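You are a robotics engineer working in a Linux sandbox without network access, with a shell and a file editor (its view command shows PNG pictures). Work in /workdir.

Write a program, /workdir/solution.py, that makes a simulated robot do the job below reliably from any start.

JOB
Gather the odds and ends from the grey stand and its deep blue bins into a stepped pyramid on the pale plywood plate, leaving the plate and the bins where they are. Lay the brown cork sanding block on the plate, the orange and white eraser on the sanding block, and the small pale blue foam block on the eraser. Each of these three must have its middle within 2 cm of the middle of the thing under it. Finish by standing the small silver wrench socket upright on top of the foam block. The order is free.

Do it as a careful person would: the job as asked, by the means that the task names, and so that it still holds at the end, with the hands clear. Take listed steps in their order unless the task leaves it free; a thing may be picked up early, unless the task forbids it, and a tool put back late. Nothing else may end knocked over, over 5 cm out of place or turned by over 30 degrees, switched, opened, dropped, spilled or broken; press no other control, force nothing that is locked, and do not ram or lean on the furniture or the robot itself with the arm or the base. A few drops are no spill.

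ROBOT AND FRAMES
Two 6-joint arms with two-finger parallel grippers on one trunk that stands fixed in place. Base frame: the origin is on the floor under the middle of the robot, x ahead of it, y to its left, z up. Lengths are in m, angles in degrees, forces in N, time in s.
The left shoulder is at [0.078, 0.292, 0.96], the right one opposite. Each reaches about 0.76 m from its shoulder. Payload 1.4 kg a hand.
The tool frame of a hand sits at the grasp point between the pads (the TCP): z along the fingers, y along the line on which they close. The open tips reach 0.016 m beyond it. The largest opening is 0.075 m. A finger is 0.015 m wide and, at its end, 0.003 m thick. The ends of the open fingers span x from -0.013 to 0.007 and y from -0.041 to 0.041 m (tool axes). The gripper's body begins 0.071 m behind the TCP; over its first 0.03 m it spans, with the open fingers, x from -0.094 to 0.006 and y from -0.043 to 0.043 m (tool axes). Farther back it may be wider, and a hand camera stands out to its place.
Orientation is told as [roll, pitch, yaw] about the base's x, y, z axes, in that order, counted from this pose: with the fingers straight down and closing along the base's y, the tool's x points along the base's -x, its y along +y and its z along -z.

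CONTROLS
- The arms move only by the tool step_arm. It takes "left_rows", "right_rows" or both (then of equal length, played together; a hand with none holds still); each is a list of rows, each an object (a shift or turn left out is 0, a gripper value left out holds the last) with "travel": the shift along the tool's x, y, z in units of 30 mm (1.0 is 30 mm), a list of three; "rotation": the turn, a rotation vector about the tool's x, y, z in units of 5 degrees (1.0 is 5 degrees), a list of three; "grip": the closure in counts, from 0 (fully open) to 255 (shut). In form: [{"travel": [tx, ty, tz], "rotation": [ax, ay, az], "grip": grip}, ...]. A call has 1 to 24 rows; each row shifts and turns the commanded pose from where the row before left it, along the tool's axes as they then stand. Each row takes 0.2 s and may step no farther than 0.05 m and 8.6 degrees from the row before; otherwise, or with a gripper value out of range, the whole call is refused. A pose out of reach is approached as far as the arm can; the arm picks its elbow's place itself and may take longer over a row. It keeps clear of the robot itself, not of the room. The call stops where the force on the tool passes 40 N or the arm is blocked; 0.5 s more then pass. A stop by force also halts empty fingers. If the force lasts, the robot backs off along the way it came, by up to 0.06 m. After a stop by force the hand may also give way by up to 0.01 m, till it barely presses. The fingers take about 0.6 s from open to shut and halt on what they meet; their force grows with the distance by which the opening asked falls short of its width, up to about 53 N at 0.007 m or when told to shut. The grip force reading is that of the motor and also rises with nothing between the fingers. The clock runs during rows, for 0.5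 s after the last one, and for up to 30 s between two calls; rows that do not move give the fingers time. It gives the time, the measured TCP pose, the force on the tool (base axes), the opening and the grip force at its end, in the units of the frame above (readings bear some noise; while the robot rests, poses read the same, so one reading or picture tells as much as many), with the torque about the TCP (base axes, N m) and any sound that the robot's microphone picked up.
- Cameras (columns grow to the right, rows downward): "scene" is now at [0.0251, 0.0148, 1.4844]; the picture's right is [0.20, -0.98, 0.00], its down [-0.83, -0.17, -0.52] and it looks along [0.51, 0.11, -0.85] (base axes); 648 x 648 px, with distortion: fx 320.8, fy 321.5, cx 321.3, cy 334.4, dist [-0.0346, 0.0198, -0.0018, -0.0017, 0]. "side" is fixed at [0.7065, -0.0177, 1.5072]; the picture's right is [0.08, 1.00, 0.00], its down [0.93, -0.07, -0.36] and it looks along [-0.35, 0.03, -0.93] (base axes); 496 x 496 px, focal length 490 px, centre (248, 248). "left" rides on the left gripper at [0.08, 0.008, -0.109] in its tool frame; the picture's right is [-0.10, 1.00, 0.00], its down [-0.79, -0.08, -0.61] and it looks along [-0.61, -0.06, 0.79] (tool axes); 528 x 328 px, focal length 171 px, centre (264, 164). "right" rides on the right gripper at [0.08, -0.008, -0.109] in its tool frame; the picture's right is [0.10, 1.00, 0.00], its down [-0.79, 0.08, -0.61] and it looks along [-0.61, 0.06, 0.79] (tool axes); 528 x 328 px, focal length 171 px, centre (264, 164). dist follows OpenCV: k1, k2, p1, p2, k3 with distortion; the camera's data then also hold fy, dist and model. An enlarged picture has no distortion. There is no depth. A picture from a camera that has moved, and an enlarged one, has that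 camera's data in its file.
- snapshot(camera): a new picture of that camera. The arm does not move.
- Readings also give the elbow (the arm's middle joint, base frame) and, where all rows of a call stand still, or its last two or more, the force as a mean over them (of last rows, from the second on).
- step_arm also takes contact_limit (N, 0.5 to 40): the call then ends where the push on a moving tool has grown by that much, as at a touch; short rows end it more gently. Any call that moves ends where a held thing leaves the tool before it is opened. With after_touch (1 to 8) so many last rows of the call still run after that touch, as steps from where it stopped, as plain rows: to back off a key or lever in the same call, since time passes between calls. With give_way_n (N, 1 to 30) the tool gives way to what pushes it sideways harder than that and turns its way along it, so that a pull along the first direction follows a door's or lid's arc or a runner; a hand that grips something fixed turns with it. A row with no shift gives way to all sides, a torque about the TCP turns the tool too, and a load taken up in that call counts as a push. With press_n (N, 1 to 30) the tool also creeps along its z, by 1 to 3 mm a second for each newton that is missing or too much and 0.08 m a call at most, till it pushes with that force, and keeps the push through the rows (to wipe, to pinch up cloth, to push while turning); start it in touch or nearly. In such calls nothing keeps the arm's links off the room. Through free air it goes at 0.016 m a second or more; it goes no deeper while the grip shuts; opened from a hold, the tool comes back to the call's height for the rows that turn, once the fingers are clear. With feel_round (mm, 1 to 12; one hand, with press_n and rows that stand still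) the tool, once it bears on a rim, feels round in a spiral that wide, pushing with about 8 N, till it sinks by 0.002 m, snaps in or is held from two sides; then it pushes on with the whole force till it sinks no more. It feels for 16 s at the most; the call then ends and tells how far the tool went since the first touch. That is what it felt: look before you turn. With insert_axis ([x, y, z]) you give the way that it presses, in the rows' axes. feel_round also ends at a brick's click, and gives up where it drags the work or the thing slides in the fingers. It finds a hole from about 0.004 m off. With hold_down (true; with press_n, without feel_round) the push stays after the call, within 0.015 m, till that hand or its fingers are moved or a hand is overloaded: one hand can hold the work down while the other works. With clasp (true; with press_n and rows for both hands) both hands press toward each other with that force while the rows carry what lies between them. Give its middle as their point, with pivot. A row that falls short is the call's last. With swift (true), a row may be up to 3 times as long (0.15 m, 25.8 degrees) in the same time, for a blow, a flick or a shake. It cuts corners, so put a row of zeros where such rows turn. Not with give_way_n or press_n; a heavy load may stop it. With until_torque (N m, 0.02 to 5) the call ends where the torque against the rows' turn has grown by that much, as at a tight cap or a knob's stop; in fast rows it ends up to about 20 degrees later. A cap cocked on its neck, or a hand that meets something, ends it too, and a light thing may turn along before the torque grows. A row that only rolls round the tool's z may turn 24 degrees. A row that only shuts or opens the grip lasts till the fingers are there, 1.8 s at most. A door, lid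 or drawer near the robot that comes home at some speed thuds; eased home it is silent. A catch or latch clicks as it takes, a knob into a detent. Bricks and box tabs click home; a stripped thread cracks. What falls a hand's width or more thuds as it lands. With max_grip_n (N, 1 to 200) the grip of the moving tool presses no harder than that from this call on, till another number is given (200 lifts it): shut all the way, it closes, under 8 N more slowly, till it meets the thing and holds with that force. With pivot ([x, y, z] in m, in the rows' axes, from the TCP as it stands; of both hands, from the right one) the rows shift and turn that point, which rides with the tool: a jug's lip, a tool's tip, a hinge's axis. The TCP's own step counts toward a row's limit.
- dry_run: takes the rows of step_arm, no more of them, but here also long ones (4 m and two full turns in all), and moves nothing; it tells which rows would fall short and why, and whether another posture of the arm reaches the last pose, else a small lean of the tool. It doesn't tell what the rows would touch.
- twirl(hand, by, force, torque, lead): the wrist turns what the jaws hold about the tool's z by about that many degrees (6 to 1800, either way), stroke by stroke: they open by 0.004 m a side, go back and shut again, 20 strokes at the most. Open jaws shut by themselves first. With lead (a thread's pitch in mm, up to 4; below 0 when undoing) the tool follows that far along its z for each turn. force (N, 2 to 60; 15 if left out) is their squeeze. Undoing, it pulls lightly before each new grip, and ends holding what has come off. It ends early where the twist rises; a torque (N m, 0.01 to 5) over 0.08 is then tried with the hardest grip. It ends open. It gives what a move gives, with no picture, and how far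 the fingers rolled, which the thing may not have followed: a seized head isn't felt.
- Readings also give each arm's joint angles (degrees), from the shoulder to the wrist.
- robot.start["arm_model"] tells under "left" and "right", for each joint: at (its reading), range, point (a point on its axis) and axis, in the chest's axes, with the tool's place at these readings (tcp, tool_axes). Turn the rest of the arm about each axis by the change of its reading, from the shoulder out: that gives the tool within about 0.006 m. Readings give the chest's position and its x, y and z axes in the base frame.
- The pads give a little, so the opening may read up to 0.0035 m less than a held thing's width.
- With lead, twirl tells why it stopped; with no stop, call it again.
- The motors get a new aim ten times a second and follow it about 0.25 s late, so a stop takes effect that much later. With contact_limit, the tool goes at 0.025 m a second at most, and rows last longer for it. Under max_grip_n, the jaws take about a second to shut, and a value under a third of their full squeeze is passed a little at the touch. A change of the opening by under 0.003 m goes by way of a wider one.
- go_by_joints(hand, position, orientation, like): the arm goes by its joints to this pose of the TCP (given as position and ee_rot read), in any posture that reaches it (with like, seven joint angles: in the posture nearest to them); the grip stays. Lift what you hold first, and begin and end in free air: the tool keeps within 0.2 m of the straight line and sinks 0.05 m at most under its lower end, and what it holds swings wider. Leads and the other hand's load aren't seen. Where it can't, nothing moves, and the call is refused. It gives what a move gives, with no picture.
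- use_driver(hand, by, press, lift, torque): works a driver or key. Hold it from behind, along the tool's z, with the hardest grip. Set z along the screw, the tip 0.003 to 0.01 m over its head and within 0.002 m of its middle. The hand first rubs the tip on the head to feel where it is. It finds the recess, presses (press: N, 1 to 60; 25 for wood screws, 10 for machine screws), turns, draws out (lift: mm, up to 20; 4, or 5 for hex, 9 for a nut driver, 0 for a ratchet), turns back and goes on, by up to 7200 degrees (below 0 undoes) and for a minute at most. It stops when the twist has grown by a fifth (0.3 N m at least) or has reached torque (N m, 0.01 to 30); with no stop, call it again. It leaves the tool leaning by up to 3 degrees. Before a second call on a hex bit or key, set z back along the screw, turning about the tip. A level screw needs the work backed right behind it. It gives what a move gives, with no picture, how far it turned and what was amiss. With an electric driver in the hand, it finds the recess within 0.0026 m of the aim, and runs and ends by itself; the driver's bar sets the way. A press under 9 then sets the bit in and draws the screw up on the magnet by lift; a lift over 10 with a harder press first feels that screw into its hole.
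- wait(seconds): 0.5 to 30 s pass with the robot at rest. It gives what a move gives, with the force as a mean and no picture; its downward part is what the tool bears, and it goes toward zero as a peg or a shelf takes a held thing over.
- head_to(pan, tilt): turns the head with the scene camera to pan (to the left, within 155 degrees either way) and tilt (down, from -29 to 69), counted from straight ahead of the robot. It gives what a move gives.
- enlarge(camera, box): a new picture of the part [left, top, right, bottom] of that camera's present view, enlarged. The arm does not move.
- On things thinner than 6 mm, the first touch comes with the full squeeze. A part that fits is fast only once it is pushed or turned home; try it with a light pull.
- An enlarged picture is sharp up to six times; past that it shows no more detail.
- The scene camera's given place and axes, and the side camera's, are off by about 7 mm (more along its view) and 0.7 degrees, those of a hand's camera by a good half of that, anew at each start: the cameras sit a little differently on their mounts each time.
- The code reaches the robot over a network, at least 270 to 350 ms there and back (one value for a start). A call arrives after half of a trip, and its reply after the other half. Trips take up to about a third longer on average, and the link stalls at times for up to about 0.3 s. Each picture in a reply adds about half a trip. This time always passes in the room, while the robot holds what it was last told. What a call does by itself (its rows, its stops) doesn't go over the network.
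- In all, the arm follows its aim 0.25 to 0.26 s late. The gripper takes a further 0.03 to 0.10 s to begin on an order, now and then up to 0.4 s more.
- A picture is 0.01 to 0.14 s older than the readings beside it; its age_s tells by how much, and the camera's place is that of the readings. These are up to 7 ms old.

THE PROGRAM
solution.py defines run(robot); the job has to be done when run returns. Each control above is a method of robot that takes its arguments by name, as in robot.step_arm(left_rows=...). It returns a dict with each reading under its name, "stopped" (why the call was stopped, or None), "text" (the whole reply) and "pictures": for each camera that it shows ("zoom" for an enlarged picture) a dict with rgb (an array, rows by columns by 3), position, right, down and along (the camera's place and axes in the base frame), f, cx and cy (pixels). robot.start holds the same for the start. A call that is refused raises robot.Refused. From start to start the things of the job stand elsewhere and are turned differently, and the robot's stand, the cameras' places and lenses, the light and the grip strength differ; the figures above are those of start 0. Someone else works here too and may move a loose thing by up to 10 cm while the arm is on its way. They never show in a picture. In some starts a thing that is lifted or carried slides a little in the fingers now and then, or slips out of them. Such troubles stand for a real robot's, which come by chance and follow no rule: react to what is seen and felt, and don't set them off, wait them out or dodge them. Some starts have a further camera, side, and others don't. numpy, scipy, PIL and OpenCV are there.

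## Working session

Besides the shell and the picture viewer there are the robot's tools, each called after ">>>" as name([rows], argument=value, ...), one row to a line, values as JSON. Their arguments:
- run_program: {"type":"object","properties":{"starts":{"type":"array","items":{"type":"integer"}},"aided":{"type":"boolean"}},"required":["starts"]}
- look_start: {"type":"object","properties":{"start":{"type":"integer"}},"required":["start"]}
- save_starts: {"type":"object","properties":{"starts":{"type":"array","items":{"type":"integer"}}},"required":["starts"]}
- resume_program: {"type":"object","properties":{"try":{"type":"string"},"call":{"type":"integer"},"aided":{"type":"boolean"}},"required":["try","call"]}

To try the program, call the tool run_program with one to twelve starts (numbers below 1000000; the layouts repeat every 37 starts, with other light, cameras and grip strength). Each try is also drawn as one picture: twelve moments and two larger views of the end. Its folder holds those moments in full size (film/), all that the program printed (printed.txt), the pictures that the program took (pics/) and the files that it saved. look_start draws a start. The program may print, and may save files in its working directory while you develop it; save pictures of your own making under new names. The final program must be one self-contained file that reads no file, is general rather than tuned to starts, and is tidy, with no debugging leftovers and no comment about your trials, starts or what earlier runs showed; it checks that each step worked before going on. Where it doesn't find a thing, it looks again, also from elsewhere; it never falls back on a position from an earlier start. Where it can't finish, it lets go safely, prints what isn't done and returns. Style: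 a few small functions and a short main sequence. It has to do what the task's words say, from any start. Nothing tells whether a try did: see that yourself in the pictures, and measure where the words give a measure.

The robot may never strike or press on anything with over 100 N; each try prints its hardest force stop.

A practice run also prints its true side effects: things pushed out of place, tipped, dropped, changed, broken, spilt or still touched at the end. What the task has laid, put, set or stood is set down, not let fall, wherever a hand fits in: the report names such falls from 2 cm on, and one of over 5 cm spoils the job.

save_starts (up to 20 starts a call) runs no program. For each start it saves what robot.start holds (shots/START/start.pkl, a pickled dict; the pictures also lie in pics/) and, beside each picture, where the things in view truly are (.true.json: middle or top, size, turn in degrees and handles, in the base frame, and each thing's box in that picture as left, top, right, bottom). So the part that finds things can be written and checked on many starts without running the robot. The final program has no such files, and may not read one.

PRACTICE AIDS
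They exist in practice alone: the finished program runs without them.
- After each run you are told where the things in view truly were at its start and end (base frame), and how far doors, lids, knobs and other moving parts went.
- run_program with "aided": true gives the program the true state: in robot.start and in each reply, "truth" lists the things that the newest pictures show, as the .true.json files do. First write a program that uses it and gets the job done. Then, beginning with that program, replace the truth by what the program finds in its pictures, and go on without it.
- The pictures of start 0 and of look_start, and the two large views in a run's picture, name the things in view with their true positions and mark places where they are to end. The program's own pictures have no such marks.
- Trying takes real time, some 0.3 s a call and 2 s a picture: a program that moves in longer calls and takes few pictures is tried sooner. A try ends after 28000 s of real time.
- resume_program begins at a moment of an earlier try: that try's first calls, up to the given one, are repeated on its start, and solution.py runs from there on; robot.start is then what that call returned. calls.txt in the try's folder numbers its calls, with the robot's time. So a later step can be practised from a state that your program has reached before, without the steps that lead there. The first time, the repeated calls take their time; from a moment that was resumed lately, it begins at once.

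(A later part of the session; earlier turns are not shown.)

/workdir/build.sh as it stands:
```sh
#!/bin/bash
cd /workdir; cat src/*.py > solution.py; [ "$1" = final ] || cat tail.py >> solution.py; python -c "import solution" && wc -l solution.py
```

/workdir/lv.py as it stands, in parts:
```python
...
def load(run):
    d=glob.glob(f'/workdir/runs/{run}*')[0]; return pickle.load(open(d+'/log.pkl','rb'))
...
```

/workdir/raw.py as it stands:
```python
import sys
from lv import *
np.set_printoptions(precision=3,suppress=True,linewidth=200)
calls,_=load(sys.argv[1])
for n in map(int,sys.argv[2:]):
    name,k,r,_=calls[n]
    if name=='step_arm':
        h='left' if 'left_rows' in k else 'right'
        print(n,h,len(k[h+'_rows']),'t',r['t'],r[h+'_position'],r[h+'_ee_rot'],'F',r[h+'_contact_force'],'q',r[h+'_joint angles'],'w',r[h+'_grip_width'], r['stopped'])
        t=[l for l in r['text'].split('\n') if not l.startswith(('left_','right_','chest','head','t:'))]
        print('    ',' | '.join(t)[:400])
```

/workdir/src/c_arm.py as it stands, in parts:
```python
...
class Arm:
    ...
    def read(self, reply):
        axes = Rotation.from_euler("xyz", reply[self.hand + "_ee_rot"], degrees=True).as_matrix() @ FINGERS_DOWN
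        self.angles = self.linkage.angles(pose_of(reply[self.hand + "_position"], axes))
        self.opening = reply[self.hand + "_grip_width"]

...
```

```bash
cd /workdir; python lv.py 014_start19 43 45 47 49 67 89; python - <<'E'
import glob,re,collections
# all eraser picks with their plan and what followed
for d in sorted(glob.glob('runs/01[0-4]*')):
    L=open(d+'/trace.txt').read().split('\n'); cur=None
    for l in L:
        if 'PICK' in l: cur=l.split('PICK')[1].split()[0]; plan=None
        if ' plan ' in l: plan=l[11:].strip()
        if cur and plan and ('PLACE ' in l or 'TROUBLE' in l):
            if cur in('eraser','foam'): print(d[5:],cur,plan,'->',l[11:70].strip())
            cur=None
E
```

```text
ok [43, 45, 47, 49, 67, 89]
010_start0 eraser plan 3.2 w71 y92 p-12 r3 [-0.7  0.7 15.2] -> PLACE eraser
010_start0 eraser plan 0.3 w52 y-60 p0 r0 [-13.5  -0.   13.2] -> PLACE eraser
010_start0 foam plan 3.7 w49 y92 p-28 r-0 [-0.   1.2 20.3] -> PLACE foam
010_start3 eraser plan 2.1 w71 y-90 p0 r0 [-0.  -3.4 13.2] -> PLACE eraser
010_start3 foam plan 0.3 w65 y-89 p12 r-0 [-0.   5.5 12.2] -> PLACE foam
010_start5 eraser plan 2.7 w52 y-0 p4 r3 [24.2  0.6 13.5] -> PLACE eraser
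010_start5 foam plan 0.5 w65 y-89 p12 r-0 [-0.   5.5 12.2] -> PLACE foam
010_start7 eraser plan 3.2 w71 y46 p4 r-0 [-0.   4.2 13.5] -> PLACE eraser
010_start7 foam plan 6.9 w55 y-43 p4 r9 [22.9  1.  16.9] -> TROUBLE the foam is not between the fingers
010_start7 foam plan 9.4 w55 y-47 p8 r9 [23.4  1.3 17. ] -> TROUBLE the foam is not between the fingers
010_start7 foam plan 17.5 w44 y92 p-4 r-15 [ 0.8 11.3 12.2] -> TROUBLE the foam is not where it was
010_start7 foam plan 13.2 w49 y76 p0 r-18 [ 2.   4.1 13.2] -> TROUBLE the right arm cannot reach there
012_start11 eraser plan 2.9 w36 y1 p16 r9 [26.7  1.7 14.3] -> PLACE eraser
012_start12 eraser plan 3.9 w52 y0 p24 r-0 [18.3 -0.  13.7] -> PLACE eraser
012_start12 foam plan 1.0 w65 y-90 p28 r0 [-0.   7.7 11.9] -> PLACE foam
012_start14 eraser plan 0.4 w52 y-1 p8 r-0 [25.  -0.  13.7] -> PLACE eraser
012_start14 foam plan 0.2 w65 y-90 p12 r0 [ 0.   5.5 12.2] -> PLACE foam
012_start15 eraser plan 0.4 w52 y1 p8 r0 [25.  -0.  13.7] -> PLACE eraser
012_start15 foam plan 0.1 w65 y-88 p12 r-0 [ 0.   5.5 12.2] -> PLACE foam
012_start4 eraser plan 4.2 w52 y0 p24 r-0 [18.3 -0.  13.7] -> PLACE eraser
012_start4 foam plan 1.3 w65 y-91 p28 r-0 [-0.   7.7 11.9] -> PLACE foam
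012_start6 eraser plan 0.4 w52 y1 p8 r-0 [25.  -0.  13.7] -> PLACE eraser
012_start6 foam plan 0.4 w65 y92 p-0 r0 [-0.  -3.8 11.7] -> PLACE foam
012_start6 eraser plan 0.2 w75 y-7 p-0 r0 [-0.  -3.4 13.2] -> TROUBLE the eraser is not between the fingers
012_start6 eraser plan 0.2 w75 y-17 p-0 r0 [-0.   3.4 13.2] -> TROUBLE the eraser is not where it was
012_start6 foam plan 0.0 w55 y-29 p0 r-0 [ 3.8  0.  11.7] -> PLACE foam
012_start6 eraser plan 0.0 w52 y-16 p0 r0 [-3.4  0.  13.2] -> TROUBLE the eraser is not between the fingers
012_start6 eraser plan 0.1 w52 y-39 p-0 r-0 [ 3.4  0.  13.2] -> PLACE eraser
012_start6 foam plan 0.0 w55 y-28 p-0 r0 [ 3.7  0.  11.7] -> PLACE foam
012_start7 eraser plan 0.4 w52 y-44 p8 r0 [25.  -0.  13.7] -> TROUBLE the eraser is not between the fingers
012_start7 eraser plan 5.8 w71 y44 p-4 r3 [-0.6  2.6 13.9] -> PLACE eraser
012_start7 foam plan 3.4 w49 y47 p16 r-3 [ 0.4 12.6 17.3] -> PLACE foam
012_start8 eraser plan 0.4 w52 y1 p8 r0 [25.  -0.  13.7] -> PLACE eraser
012_start8 foam plan 0.1 w65 y-88 p12 r0 [-0.   5.5 12.2] -> PLACE foam
013_start14 eraser plan 0.4 w52 y-1 p8 r-0 [25.  -0.  13.7] -> PLACE eraser
013_start14 eraser plan 0.3 w52 y80 p-4 r0 [-7.4 -0.  14. ] -> PLACE eraser
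013_start14 foam plan 0.2 w65 y-91 p12 r-0 [-0.   5.5 12.2] -> PLACE foam
013_start14 foam plan 0.0 w65 y88 p0 r-0 [-0.  -3.8 11.7] -> PLACE foam
013_start8 eraser plan 0.4 w52 y0 p8 r0 [25.  -0.  13.7] -> PLACE eraser
013_start8 eraser plan 10.0 w75 y-82 p-0 r6 [ 0.7 -3.6 14.9] -> PLACE eraser
013_start8 foam plan 2.7 w49 y-75 p24 r3 [ 1.6  7.  12.1] -> PLACE foam
013_start8 foam plan 5.5 w65 y-91 p0 r-0 [-0.3  3.8 16.7] -> PLACE foam
014_start16 eraser plan 0.4 w52 y0 p8 r-0 [25.  -0.  13.7] -> PLACE eraser
014_start16 foam plan 0.4 w65 y91 p-4 r0 [ 0.  -3.1 12.5] -> PLACE foam
014_start17 eraser plan 1.2 w52 y1 p12 r0 [25.9 -0.  13.8] -> PLACE eraser
014_start17 foam plan 1.0 w65 y-88 p24 r0 [ 0.   7.2 12.1] -> PLACE foam
014_start19 eraser plan 1.0 w52 y-0 p12 r0 [25.9 -0.  13.8] -> TROUBLE the eraser is not between the fingers
014_start19 eraser plan 4.5 w36 y-1 p12 r-6 [30.9 -1.2 13.7] -> TROUBLE the left arm stopped: stopped in row 7 (left hand)
014_start19 eraser plan 3.6 w36 y-3 p12 r-9 [26.  -1.4 14.3] -> PLACE eraser
014_start19 foam plan 1.2 w49 y96 p-16 r3 [ 0.4 -1.  14.3] -> PLACE foam
014_start20 eraser plan 0.6 w52 y0 p8 r0 [25.  -0.  13.7] -> TROUBLE the eraser is not between the fingers
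014_start20 eraser plan 4.1 w31 y-1 p12 r-9 [25.9 -1.8 13.9] -> TROUBLE the left arm stopped: stopped in row 7 (left hand)
014_start20 eraser plan 10.5 w71 y-97 p52 r-6 [ -4.2 -17.3  12.3] -> TROUBLE the eraser is not between the fingers
014_start20 eraser plan 11.8 w75 y71 p56 r-6 [ 4.2 17.8 11.8] -> TROUBLE the right hand was held up on its way down
014_start20 eraser plan 2.0 w52 y-176 p-40 r-0 [26.2  0.9 16.7] -> TROUBLE the right hand was held up on its way down
014_start20 eraser plan 2.9 w52 y-0 p52 r0 [37.9  0.9 10.8] -> TROUBLE the right hand was held up on its way down
014_start20 eraser plan 2.9 w52 y-1 p52 r-0 [37.9  0.9 10.8] -> TROUBLE the right hand was held up on its way down
014_start20 eraser plan 2.9 w52 y-0 p52 r0 [37.9  0.9 10.8] -> TROUBLE the right hand was held up on its way down
014_start20 eraser plan 2.9 w52 y-0 p52 r-0 [37.9  0.9 10.8] -> TROUBLE the right hand was held up on its way down
014_start20 eraser plan 2.9 w52 y-0 p52 r0 [37.9  0.9 10.8] -> TROUBLE the right hand was held up on its way down
014_start20 eraser plan 2.9 w52 y-0 p52 r0 [37.9  0.9 10.8] -> TROUBLE the right hand was held up on its way down
014_start20 eraser plan 2.9 w52 y-0 p52 r-0 [37.9  0.9 10.8] -> TROUBLE the right hand was held up on its way down
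014_start20 eraser ]  plan 2.9 w52 y0 p52 r-0 [37.9  0.9 10.8] -> ] TROUBLE the right hand was held up on its way down
014_start20 eraser ]  plan 2.9 w52 y-0 p52 r0 [37.9  0.9 10.8] -> ] TROUBLE the right hand was held up on its way down
014_start21 eraser plan 0.4 w52 y1 p8 r-0 [25.  -0.  13.7] -> TROUBLE the eraser is not between the fingers
014_start21 eraser plan 0.9 w36 y1 p8 r-6 [15.  -1.2 13.6] -> PLACE eraser
014_start21 foam plan 0.3 w65 y91 p-0 r-0 [ 0.  -3.8 11.7] -> PLACE foam
014_start22 eraser plan 0.5 w52 y-0 p8 r0 [25.  -0.  13.7] -> TROUBLE the left arm stopped: stopped in row 5 (left hand)
014_start22 eraser plan 0.5 w52 y-2 p8 r0 [25.   0.  13.7] -> PLACE eraser
014_start22 foam plan 0.3 w65 y-90 p12 r-0 [-0.   5.5 12.2] -> PLACE foam
014_start22 foam plan 0.0 w65 y-146 p0 r-0 [-0.  -3.8 11.7] -> PLACE foam
014_start23 eraser plan 0.4 w52 y1 p8 r-0 [25.  -0.  13.7] -> PLACE eraser
014_start23 foam plan 0.2 w65 y-89 p12 r-0 [ 0.   5.5 12.2] -> PLACE foam
014_start24 eraser plan 0.4 w52 y-0 p8 r-0 [25.  -0.  13.7] -> PLACE eraser
014_start24 foam plan 0.3 w65 y90 p-4 r-0 [-0.  -3.1 12.5] -> TROUBLE the foam is not where it was
014_start24 foam plan 1.0 w49 y-92 p-32 r0 [ 0.  -1.9 15.4] -> PLACE foam
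```

View /tmp/lv.png

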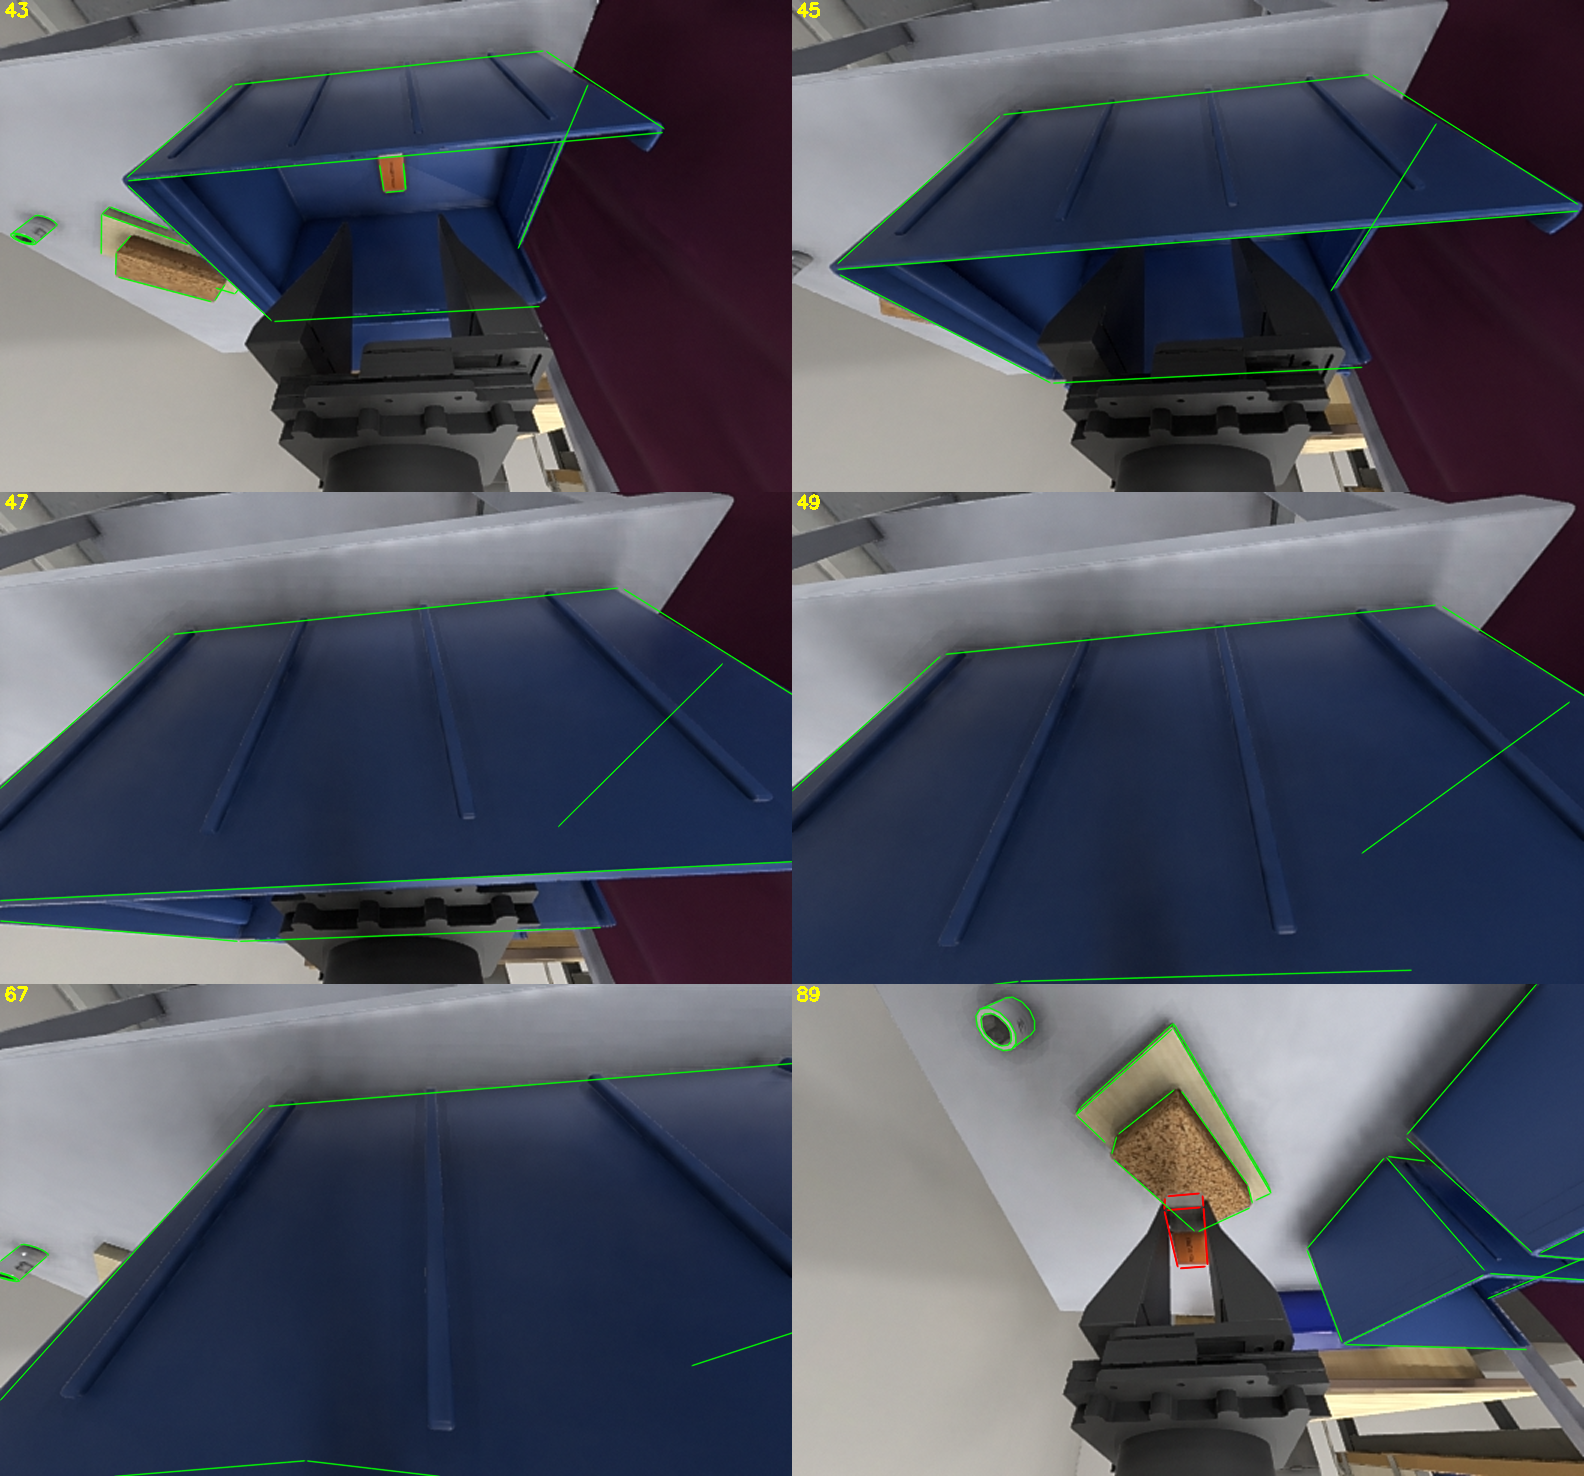

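```bash
cd /workdir; awk '/PICK eraser/{c++} c>=2' runs/014_start20/trace.txt | head -130 | cut -c1-170 | grep -v "    move" ; python raw.py 014_start20 154 155 | cut -c1-200
```

```text
[ 68 126.0] PICK eraser left 4.0 y-0 p12 r-9 to block
[ 69 140.3]     grip 0.0310 -> 0.0307 
[ 71 142.4]   look l z0.761 jump [ 0.4 -2.   0.4]  era:0.99/0.74/1 blo:1.00/0.68/0 pla:1.00/0.53/1 soc:0.50/0.58/0 bin:0.80/0.60/4
[ 73 150.8]   look l z0.707 jump [-1.1  0.4  0.5]  era:0.96/0.85/1 blo:0.99/0.68/0 pla:0.99/0.52/0 soc:0.50/0.59/0 bin:0.90/0.63/4
[ 74 159.3]     grip 0.0710 -> 0.0707 
[ 76 163.8]   look l z0.730 jump [ 0.9  1.2 -0.4]  era:1.00/0.75/1 bin:0.84/0.71/0
[ 76 163.8]  plan 4.1 w31 y-1 p12 r-9 [25.9 -1.8 13.9]
[ 78 173.0]   look l z0.684 jump [-0.4 -0.1  1.1]  blo:1.00/0.67/0 soc:0.50/0.59/0 bin:0.93/0.63/2
[ 79 175.3]    TRUTH moved eraser [ 0. -2.  0.] tilt 0
[ 79 175.3]    TRUTH moved bin0 [-1. -3.  0.] tilt 0
[ 80 175.3]   look l z0.644 jump [-1.  -0.5  0.1]  pla:1.00/0.54/1 bin:0.86/0.53/1
[ 82 178.8]    TRUTH moved eraser [ 0. -2.  0.] tilt 0
[ 82 178.8]    TRUTH moved bin0 [ 0. -2.  0.] tilt 0
[ 83 178.8]   look l z0.624 jump [-0.2 -0.5  0.2]  pla:0.99/0.57/0 bin:0.95/0.47/0
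[ 84 182.7]     grip 0.0000 -> 0.0217 [-3.7 -1.2  0.1]
[ 85 185.4]    STOPPED stopped in row 7 (left hand): the held thing left the tool; the commanded pose is now the measured one
[ 85 185.4] TROUBLE the left arm stopped: stopped in row 7 (left hand): the held thing left the tool; the commanded pose is now the measured one
[ 86 186.9]     grip 0.0450 -> 0.0449 
[ 87 188.8] INSPECT [333.2 247.9 662.7] ['eraser']
[ 89 191.0]   look l z0.801 jump [-2.6 -1.6  0.8]  foa:1.00/0.72/1 blo:1.00/0.61/1 pla:0.99/0.62/0 soc:0.52/0.46/1 bin:0.84/0.60/13
[ 90 191.0]   locate eraser True era:0.99/0.65/0 [317.7 149.2 610. ] yaw-171 [-4.3  2.2 -0. ] -171.0
[ 90 191.0] PICK eraser left 10.6 y-97 p52 r-6 to block
[ 91 207.7]     grip 0.0710 -> 0.0711 
[ 93 211.9]   look l z0.770 jump [-1.2 -0.5  0.3]  bin:0.75/0.74/0
[ 93 211.9]  plan 10.5 w71 y-97 p52 r-6 [ -4.2 -17.3  12.3]
[ 95 222.7]   look l z0.680 jump [-2.8 -3.  -1.4]  era:0.99/0.66/3
[ 98 226.2]   look l z0.642 jump [ 0.1 -1.1 -0.4]  era:0.68/0.61/0
[102 230.8]   look l z0.624 jump [-0.7  0.1  0.1]  era:0.76/0.57/1
[107 240.3]    TRUTH moved bin0 [-4. -4.  0.] tilt 0
[107 240.3]     grip 0.0000 -> 0.0000 [26.   7.8  0.4]
[107 240.3] TROUBLE the eraser is not between the fingers
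[108 241.9]     grip 0.0450 -> 0.0445 
[109 244.8] INSPECT [332.9 246.9 662.8] ['eraser']
[111 248.0]   look l z0.799 jump [-4.4  0.2  1.6]  foa:0.97/0.72/1 bin:0.65/0.59/4
[112 248.0]   locate eraser True era:0.99/0.75/0 [290.5 139.9 610. ] yaw177 [-3.5  0.9 -0. ] 177.0
[112 248.0] PICK eraser right 11.6 y71 p56 r-6 to block
[115 275.8]   look r z0.777 jump [-2.7  3.3  6.9]  bin:0.63/0.68/14 bin:0.95/0.66/7
[115 275.8]  plan 11.8 w75 y71 p56 r-6 [ 4.2 17.8 11.8]
[116 285.4] TROUBLE the right hand was held up on its way down
[117 287.6] INSPECT [332.1 246.3 662.8] ['eraser']
[120 296.3]   look l z0.797 jump [-4.  -3.9  4.3]  foa:1.00/0.72/0 blo:0.99/0.61/1 pla:0.99/0.61/0 soc:0.51/0.40/1 bin:0.87/0.50/22
[121 296.3]   locate eraser True era:1.00/0.71/0 [289.4 141.1 610. ] yaw176 [-4.6  2.1 -0. ] 177.0
[121 296.3] PUSH eraser left y-90 p48 r-6 [44.4 19.6 11.8] [-30.4  -4.    0. ]
[123 327.1]     grip 0.0000 -> 0.0000 
[125 331.2]   look l z0.764 jump [-1.2 -0.5  0. ]  bin:0.71/0.72/0
[127 334.1]   look l z0.691 jump [-0.2 -1.2 -0.8]  era:1.00/0.70/0
[129 336.5]   look l z0.647 jump [-0.9 -1.4 -1.1]  era:1.00/0.73/1
[132 342.7]    TRUTH moved eraser [-17.   0.   0.] tilt 179
[132 342.7]    TRUTH moved bin0 [-10.  -3.   0.] tilt 0
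[134 347.0] INSPECT [331.6 245.4 662.9] ['eraser']
[137 351.9]   look l z0.797 jump [-0.8  0.  -1.2]  foa:1.00/0.72/1 bin:0.43/0.16/5 bin:0.99/0.70/0
[138 351.9]   locate eraser False era:0.00/0.00/0
[141 359.3] INSPECT [331.6 245.4 662.9] ['eraser']
[144 365.1]   look l z0.801 jump [ 1.7 -0.9 -0.3]  blo:0.99/0.60/0 pla:0.99/0.62/0 soc:0.55/0.45/1 bin:0.52/0.17/3 bin:0.93/0.61/2
[145 365.1]   locate eraser True era:1.00/0.72/0 [268.5 139.3 610. ] yaw176 [-8.5 -1.7 -0. ] 176.0
[145 365.1] PICK eraser right 2.2 y-176 p-40 r0 to block
[147 386.8]     grip 0.0520 -> 0.0523 
[150 393.6]   look r z0.864 jump [ 1.5 -0.2  5.6]  blo:0.99/0.69/5 pla:0.98/0.66/5 foa:1.00/0.55/1 soc:0.62/0.42/2 bin:0.60/0.41/14 bin:0.85/0.68/4
[152 402.8]   look r z0.842 jump [0.4 1.6 0.7]  blo:0.99/0.67/1 pla:0.98/0.66/6 foa:0.96/0.60/0 soc:0.79/0.47/0 bin:0.61/0.37/8 bin:0.83/0.67/1
[154 412.6]   look r z0.845 jump [0.7 0.3 0.1]  blo:0.98/0.67/2 pla:0.98/0.66/3 foa:0.96/0.69/0 soc:0.73/0.42/0 bin:0.60/0.38/7 bin:0.83/0.67/1
[154 412.6]  plan 2.0 w52 y-176 p-40 r-0 [26.2  0.9 16.7]
[155 422.5] TROUBLE the right hand was held up on its way down
[156 424.1]     grip 0.0450 -> 0.0455 
[156 424.1] INSPECT [331.7 245.  662.9] ['eraser']
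[158 431.2]    STOPPED stopped in row 3 (right hand): the arm was blocked; the commanded pose is now the measured one
[158 431.2] TROUBLE the right arm stopped: stopped in row 3 (right hand): the arm was blocked; the commanded pose is now the measured one
[160 433.1] INSPECT [331.7 245.  662.9] ['eraser']
[162 437.4]   look l z0.802 jump [-0.1 -0.5  0.8]  foa:1.00/0.72/0 blo:0.99/0.60/0 pla:0.99/0.61/0 soc:0.51/0.53/0 bin:0.58/0.20/2
[163 437.4]   locate eraser True era:1.00/0.73/0 [269.9 139.5 610. ] yaw176 [-7.1 -1.5 -0. ] 176.0
[163 437.4] PICK eraser right 2.9 y-0 p52 r0 to block
[166 459.8]   look r z0.843 jump [ 2.  -0.5  2.8]  blo:1.00/0.72/2 soc:0.61/0.69/1 bin:0.47/0.37/5 bin:0.79/0.57/2
[168 468.5]   look r z0.829 jump [ 0.5 -0.2  0.8]  blo:1.00/0.72/0 soc:0.60/0.66/1 bin:0.42/0.37/3 bin:0.80/0.59/1
[170 477.6]   look r z0.826 jump [-0.3  0.2  0.4]  blo:1.00/0.72/1 soc:0.57/0.67/0 bin:0.44/0.36/5 bin:0.81/0.61/0
[170 477.6]  plan 2.9 w52 y-0 p52 r0 [37.9  0.9 10.8]
155 right 19 t 422.5 [0.3013, 0.1168, 0.791] [-19.2, 32.3, 149.2] F [0.5, -4.1, 2.4] q [75.8, 51.8, 0.0, 88.5, 27.6, 125.3, -82.8] w 0.0523 None
     right hand out of reach, approached as far as the arm can: row 18 (row 18: the arm would meet the robot's body; short by 0.008 m and 1.0 degrees) | right joints allow a turn about the tool's z of
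```

```bash
cd /workdir; python - <<'E'
import glob,re
from lv import *
for d in sorted(glob.glob('runs/01[2-4]*')):
    L=open(d+'/trace.txt').read().split('\n'); cur=None; calls=None
    for i,l in enumerate(L):
        if 'PICK' in l: cur=l.split('PICK')[1].split()[0]
        if cur=='eraser' and 'grip 0.0000 -> 0.02' in l:
            calls=calls or pickle.load(open(d+'/log.pkl','rb'))[0]
            n=int(l[1:4]); r=calls[n][2]; r2=calls[n+1][2]; h='left' if 'left_rows' in calls[n][1] else 'right'
            print(d[5:],n,l[11:].strip(),r[h+'_finger_force'],'->',r2[h+'_grip_width'],r2[h+'_finger_force'],len(calls[n+1][1][h+'_rows']),'dz %.0f'%(1000*(r2[h+'_position'][2]-r[h+'_position'][2])),(r2['stopped'] or '')[:20])
E
grep -l "held thing left" runs/*/trace.txt; grep -h "held thing left" runs/00*/calls.txt | head; sed -n 58,64p runs/014_start22/calls.txt | cut -c1-200; python raw.py 014_start22 61
```

```text
012_start11 52 grip 0.0000 -> 0.0223 [-3.2 -2.  -0.9] 22.8 -> 0.0222 23.2 7 dz 66 
012_start12 42 grip 0.0000 -> 0.0211 [-1.3  0.7 -0.2] 21.3 -> 0.0211 21.9 6 dz 66 
012_start14 45 grip 0.0000 -> 0.0214 [-1.2  1.8  0.2] 20.9 -> 0.0214 20.6 6 dz 56 
012_start15 40 grip 0.0000 -> 0.0213 [-3.9 -1.2 -0.3] 21.1 -> 0.0213 21.3 5 dz 50 
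012_start4 49 grip 0.0000 -> 0.0212 [ 9.2 -2.5  0. ] 25.1 -> 0.0212 25.3 6 dz 67 
012_start6 39 grip 0.0000 -> 0.0214 [-7.4  1.6  0.1] 22.2 -> 0.0214 21.6 5 dz 49 
012_start6 121 grip 0.0000 -> 0.0215 [18.3 -3.8 -0.9] 23.7 -> 0.0455 0.1 2 dz 0 
012_start6 193 grip 0.0000 -> 0.0214 [-3.8 -1.2 -2.1] 24.5 -> 0.0214 24.5 4 dz 28 
012_start8 39 grip 0.0000 -> 0.0215 [ 0.   3.3 -0.7] 20.5 -> 0.0215 20.7 5 dz 50 
013_start14 71 grip 0.0000 -> 0.0211 [-2.5 -0.6 -0.2] 20.8 -> 0.0211 20.9 5 dz 55 
013_start14 91 grip 0.0000 -> 0.0216 [-10.4 -22.2  -7.5] 21.3 -> 0.0216 21.0 7 dz 65 
013_start8 71 grip 0.0000 -> 0.0213 [0.6 2.3 0.2] 20.9 -> 0.0213 21.6 6 dz 54 
014_start16 47 grip 0.0000 -> 0.0210 [-7.8  2.   0.2] 21.1 -> 0.021 21.5 5 dz 52 
014_start17 39 grip 0.0000 -> 0.0215 [-1.9  2.9 -0.2] 22.0 -> 0.0215 21.8 5 dz 44 
014_start19 68 grip 0.0000 -> 0.0212 [-1.4  1.5  0.1] 20.6 -> 0.0 41.2 7 dz 80 stopped in row 7 (le
014_start19 86 grip 0.0000 -> 0.0218 [-2.5  1.8 -0.2] 26.0 -> 0.0218 26.0 7 dz 77 
014_start20 84 grip 0.0000 -> 0.0217 [-3.7 -1.2  0.1] 23.2 -> 0.0003 0.0 7 dz 79 stopped in row 7 (le
014_start21 66 grip 0.0000 -> 0.0216 [-1.5 -3.2  0.2] 21.9 -> 0.0216 22.0 7 dz 69 
014_start22 60 grip 0.0000 -> 0.0212 [-12.1  -2.    0. ] 22.5 -> 0.0001 44.7 5 dz 49 stopped in row 5 (le
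014_start22 76 grip 0.0000 -> 0.0214 [-12.6  -0.9  -0. ] 21.8 -> 0.0214 22.1 6 dz 55 
014_start23 39 grip 0.0000 -> 0.0215 [-3.8 -0.3 -0.1] 21.4 -> 0.0215 20.8 5 dz 54 
014_start24 48 grip 0.0000 -> 0.0214 [-8.3 -1.2 -0. ] 26.1 -> 0.0214 25.9 6 dz 55 
runs/014_start19/trace.txt
runs/014_start20/trace.txt
runs/014_start22/trace.txt
58 106.5 s step_arm
59 106.8 s snapshot
60 109.9 s step_arm
61 112.3 s step_arm
62 114.0 s step_arm
63 116.4 s step_arm
64 116.8 s snapshot
61 left 5 t 112.3 [0.3107, 0.2348, 0.676] [0.5, -10.1, 0.0] F [0.1, -1.2, 0.1] q [14.2, 40.0, 0.0, 137.3, -7.0, 93.0, 14.0] w 0.0001 stopped in row 5 (left hand): the held thing left the tool; the commanded pose is now the measured one
     left joints allow a turn about the tool's z of: [140.0, -110.0] | stopped in row 5 (left hand): the held thing left the tool; the commanded pose is now the measured one
```

```bash
cd /workdir; python - <<'E'
from lv import *
calls,_=load('014_start22')
rows=calls[61][1]['left_rows']
open('solution.py','w').write(f'''
def run(robot):
    r=robot.step_arm(left_rows=[{{"grip":255}},{{}}],max_grip_n=200); print(r["left_grip_width"],r["left_finger_force"])
    for row in {rows!r}:
        r=robot.step_arm(left_rows=[row]); print(r["left_position"],r["left_grip_width"],r["left_finger_force"],r["stopped"])
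    r=robot.wait(seconds=2); print(r["left_grip_width"])
''')
E
```

```text
(no output)
```

>>> resume_program(try="014_start22", call=59, aided=true)

```text
start 22: the program ran to its end; ended at 117 s after 7 calls; force stops 0; side effects: none; picture: runs/015_start22/film.png
truly, at the start (base frame, m): sanding block middle [0.664, -0.076, 0.615], turned 180.0 degrees; plywood hatch blank middle [0.415, -0.003, 0.606], turned 124.0 degrees; eraser middle [0.337, 0.236, 0.61], turned 180.0 degrees; foam offcut middle [0.507, 0.216, 0.615], turned 180.0 degrees; wrench socket middle [0.427, -0.188, 0.614], turned 173.0 degrees; spares bin middle [0.507, 0.236, 0.662], turned 180.0 degrees; tubing bin middle [0.337, 0.236, 0.662], turned 180.0 degrees; maroon dust sheet middle [0.247, 0.501, 0.67], its own corners [[0.571, 0.532, 0.372], [-0.058, 0.516, 0.382], [-0.092, 0.474, 0.484], [0.566, 0.474, 0.492]], 7% lying open; blue parts bin middle [0.736, 0.241, 0.637], turned -169.0 degrees; spanner middle [0.738, 0.226, 0.608], turned -92.0 degrees
truly, at the end (base frame, m): sanding block middle [0.414, -0.004, 0.627], turned -55.0 degrees; plywood hatch blank middle [0.415, -0.003, 0.606], turned 124.0 degrees; eraser middle [0.333, 0.245, 0.61], turned 169.0 degrees; foam offcut middle [0.507, 0.216, 0.615], turned 180.0 degrees; wrench socket middle [0.427, -0.188, 0.614], turned 173.0 degrees; tubing bin middle [0.337, 0.236, 0.662], turned 180.0 degrees; spares bin middle [0.507, 0.236, 0.662], turned 180.0 degrees; maroon dust sheet middle [0.247, 0.501, 0.67], its own corners [[0.571, 0.532, 0.372], [-0.058, 0.516, 0.382], [-0.092, 0.474, 0.484], [0.566, 0.474, 0.492]], 7% lying open; blue parts bin middle [0.736, 0.241, 0.637],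 turned -169.0 degrees; spanner middle [0.738, 0.226, 0.608], turned -92.0 degrees
0.021 58.6
[0.3096, 0.2337, 0.6338] 0.022 0.2 None
[0.3118, 0.2333, 0.6364] 0.0 45.2 stopped in row 1 (left hand): the held thing left the tool; the commanded pose is now the measured one
[0.3077, 0.2338, 0.6469] 0.0 45.5 None
[0.3108, 0.2327, 0.6598] 0.0 45.7 None
[0.3104, 0.233, 0.6599] 0.0 45.6 None
0.0
```

```bash
cd /workdir; ./build.sh; python lv.py 014_start20 89 95 98 102 111 129; sed -n '/^\[ 93/,/^\[108/p' runs/014_start20/trace.txt | cut -c1-140;  sed -n '/^\[126/,/^\[134/p' runs/014_start20/trace.txt | cut -c1-140; python raw.py 014_start20 99 100 101 103 104 105 106 107 | grep -v joints | cut -c1-120; grep -l "parts bin" shots/*/pics/*.true.json | wc -l
```

```text
1765 solution.py
ok [89, 95, 98, 102, 111, 129]
[ 93 211.9]   look l z0.770 jump [-1.2 -0.5  0.3]  bin:0.75/0.74/0
[ 93 211.9]  plan 10.5 w71 y-97 p52 r-6 [ -4.2 -17.3  12.3]
[ 94 222.7]     move l 88 miss [-2.2  1.1 -2. ]
[ 95 222.7]   look l z0.680 jump [-2.8 -3.  -1.4]  era:0.99/0.66/3
[ 96 224.6]     move l 4 miss [-1.4 -0.4 -0.6]
[ 97 226.2]     move l 39 miss [ 2.1  1.1 -0.4]
[ 98 226.2]   look l z0.642 jump [ 0.1 -1.1 -0.4]  era:0.68/0.61/0
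[ 99 228.1]     move l 2 miss [-1.9 -0.3  0. ]
[100 229.4]     move l 2 miss [-0.8 -0.3 -0.5]
[101 230.8]     move l 19 miss [4.8 0.1 1.8]
[102 230.8]   look l z0.624 jump [-0.7  0.1  0.1]  era:0.76/0.57/1
[103 232.6]     move l 6 miss [5.4 0.2 1.5]
[104 233.9]     move l 6 miss [5.4 0.3 1.7]
[105 235.2]     move l 6 miss [ 5.1 -0.2  1.9]
[106 236.4]     move l 5 miss [5.  0.  1.8]
[107 240.3]    TRUTH moved bin0 [-4. -4.  0.] tilt 0
[107 240.3]     grip 0.0000 -> 0.0000 [26.   7.8  0.4]
[107 240.3] TROUBLE the eraser is not between the fingers
[108 241.9]     grip 0.0450 -> 0.0445 
[126 334.1]     move l 73 miss [-1.5  0.3 -0.7]
[127 334.1]   look l z0.691 jump [-0.2 -1.2 -0.8]  era:1.00/0.70/0
[128 336.5]     move l 46 miss [0.3 0.7 0.6]
[129 336.5]   look l z0.647 jump [-0.9 -1.4 -1.1]  era:1.00/0.73/1
[130 338.4]     move l 3 miss [ 1.  -1.  -0.2]
[131 340.4]     move l 25 miss [-0.8  3.   0.8]
[132 342.7]    TRUTH moved eraser [-17.   0.   0.] tilt 179
[132 342.7]    TRUTH moved bin0 [-10.  -3.   0.] tilt 0
[132 342.7]     move l 30 miss [4.6 1.  0.3]
[133 344.1]     move l 0 miss [ 0.5  0.5 -0.3]
[134 347.0]     move l 131 miss [1.8 0.  0.2]
99 left 2 t 228.1 [0.3212, 0.1583, 0.645] [-2.7, -54.2, -96.5] F [2.4, 0.5, -1.0] q [6.9, 58.0, 0.0, 125.6, 0.5, 35.9, -
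100 left 2 t 229.4 [0.3224, 0.1583, 0.6445] [-2.2, -53.9, -97.4] F [0.7, -0.2, 1.0] q [7.1, 58.0, 0.0, 125.1, 1.1, 36.2,
101 left 3 t 230.8 [0.3282, 0.1588, 0.6273] [-0.9, -54.0, -98.2] F [-2.6, -0.7, 1.7] q [6.8, 62.1, 0.0, 122.7, -1.3, 36.
103 left 2 t 232.6 [0.3283, 0.1592, 0.6272] [-0.7, -54.0, -98.4] F [0.2, -0.9, 1.1] q [6.7, 62.1, 0.0, 122.7, -1.3, 36.0
104 left 2 t 233.9 [0.3283, 0.1593, 0.6274] [0.2, -54.1, -99.5] F [0.9, 0.0, 1.8] q [6.7, 62.1, 0.0, 122.8, -1.2, 36.0, 
105 left 2 t 235.2 [0.328, 0.1589, 0.6276] [-0.2, -54.2, -99.0] F [-0.1, -0.6, 2.2] q [6.7, 62.1, 0.0, 122.8, -1.2, 35.9
106 left 2 t 236.4 [0.328, 0.1591, 0.6275] [-0.2, -54.2, -99.0] F [-1.0, -0.9, 3.3] q [6.7, 62.1, 0.0, 122.7, -1.2, 35.9
107 left 2 t 240.3 [0.3282, 0.1581, 0.6281] [-0.8, -54.4, -98.5] F [-0.6, 0.0, 2.8] q [6.7, 62.1, 0.0, 122.5, -0.8, 35.7
56
```

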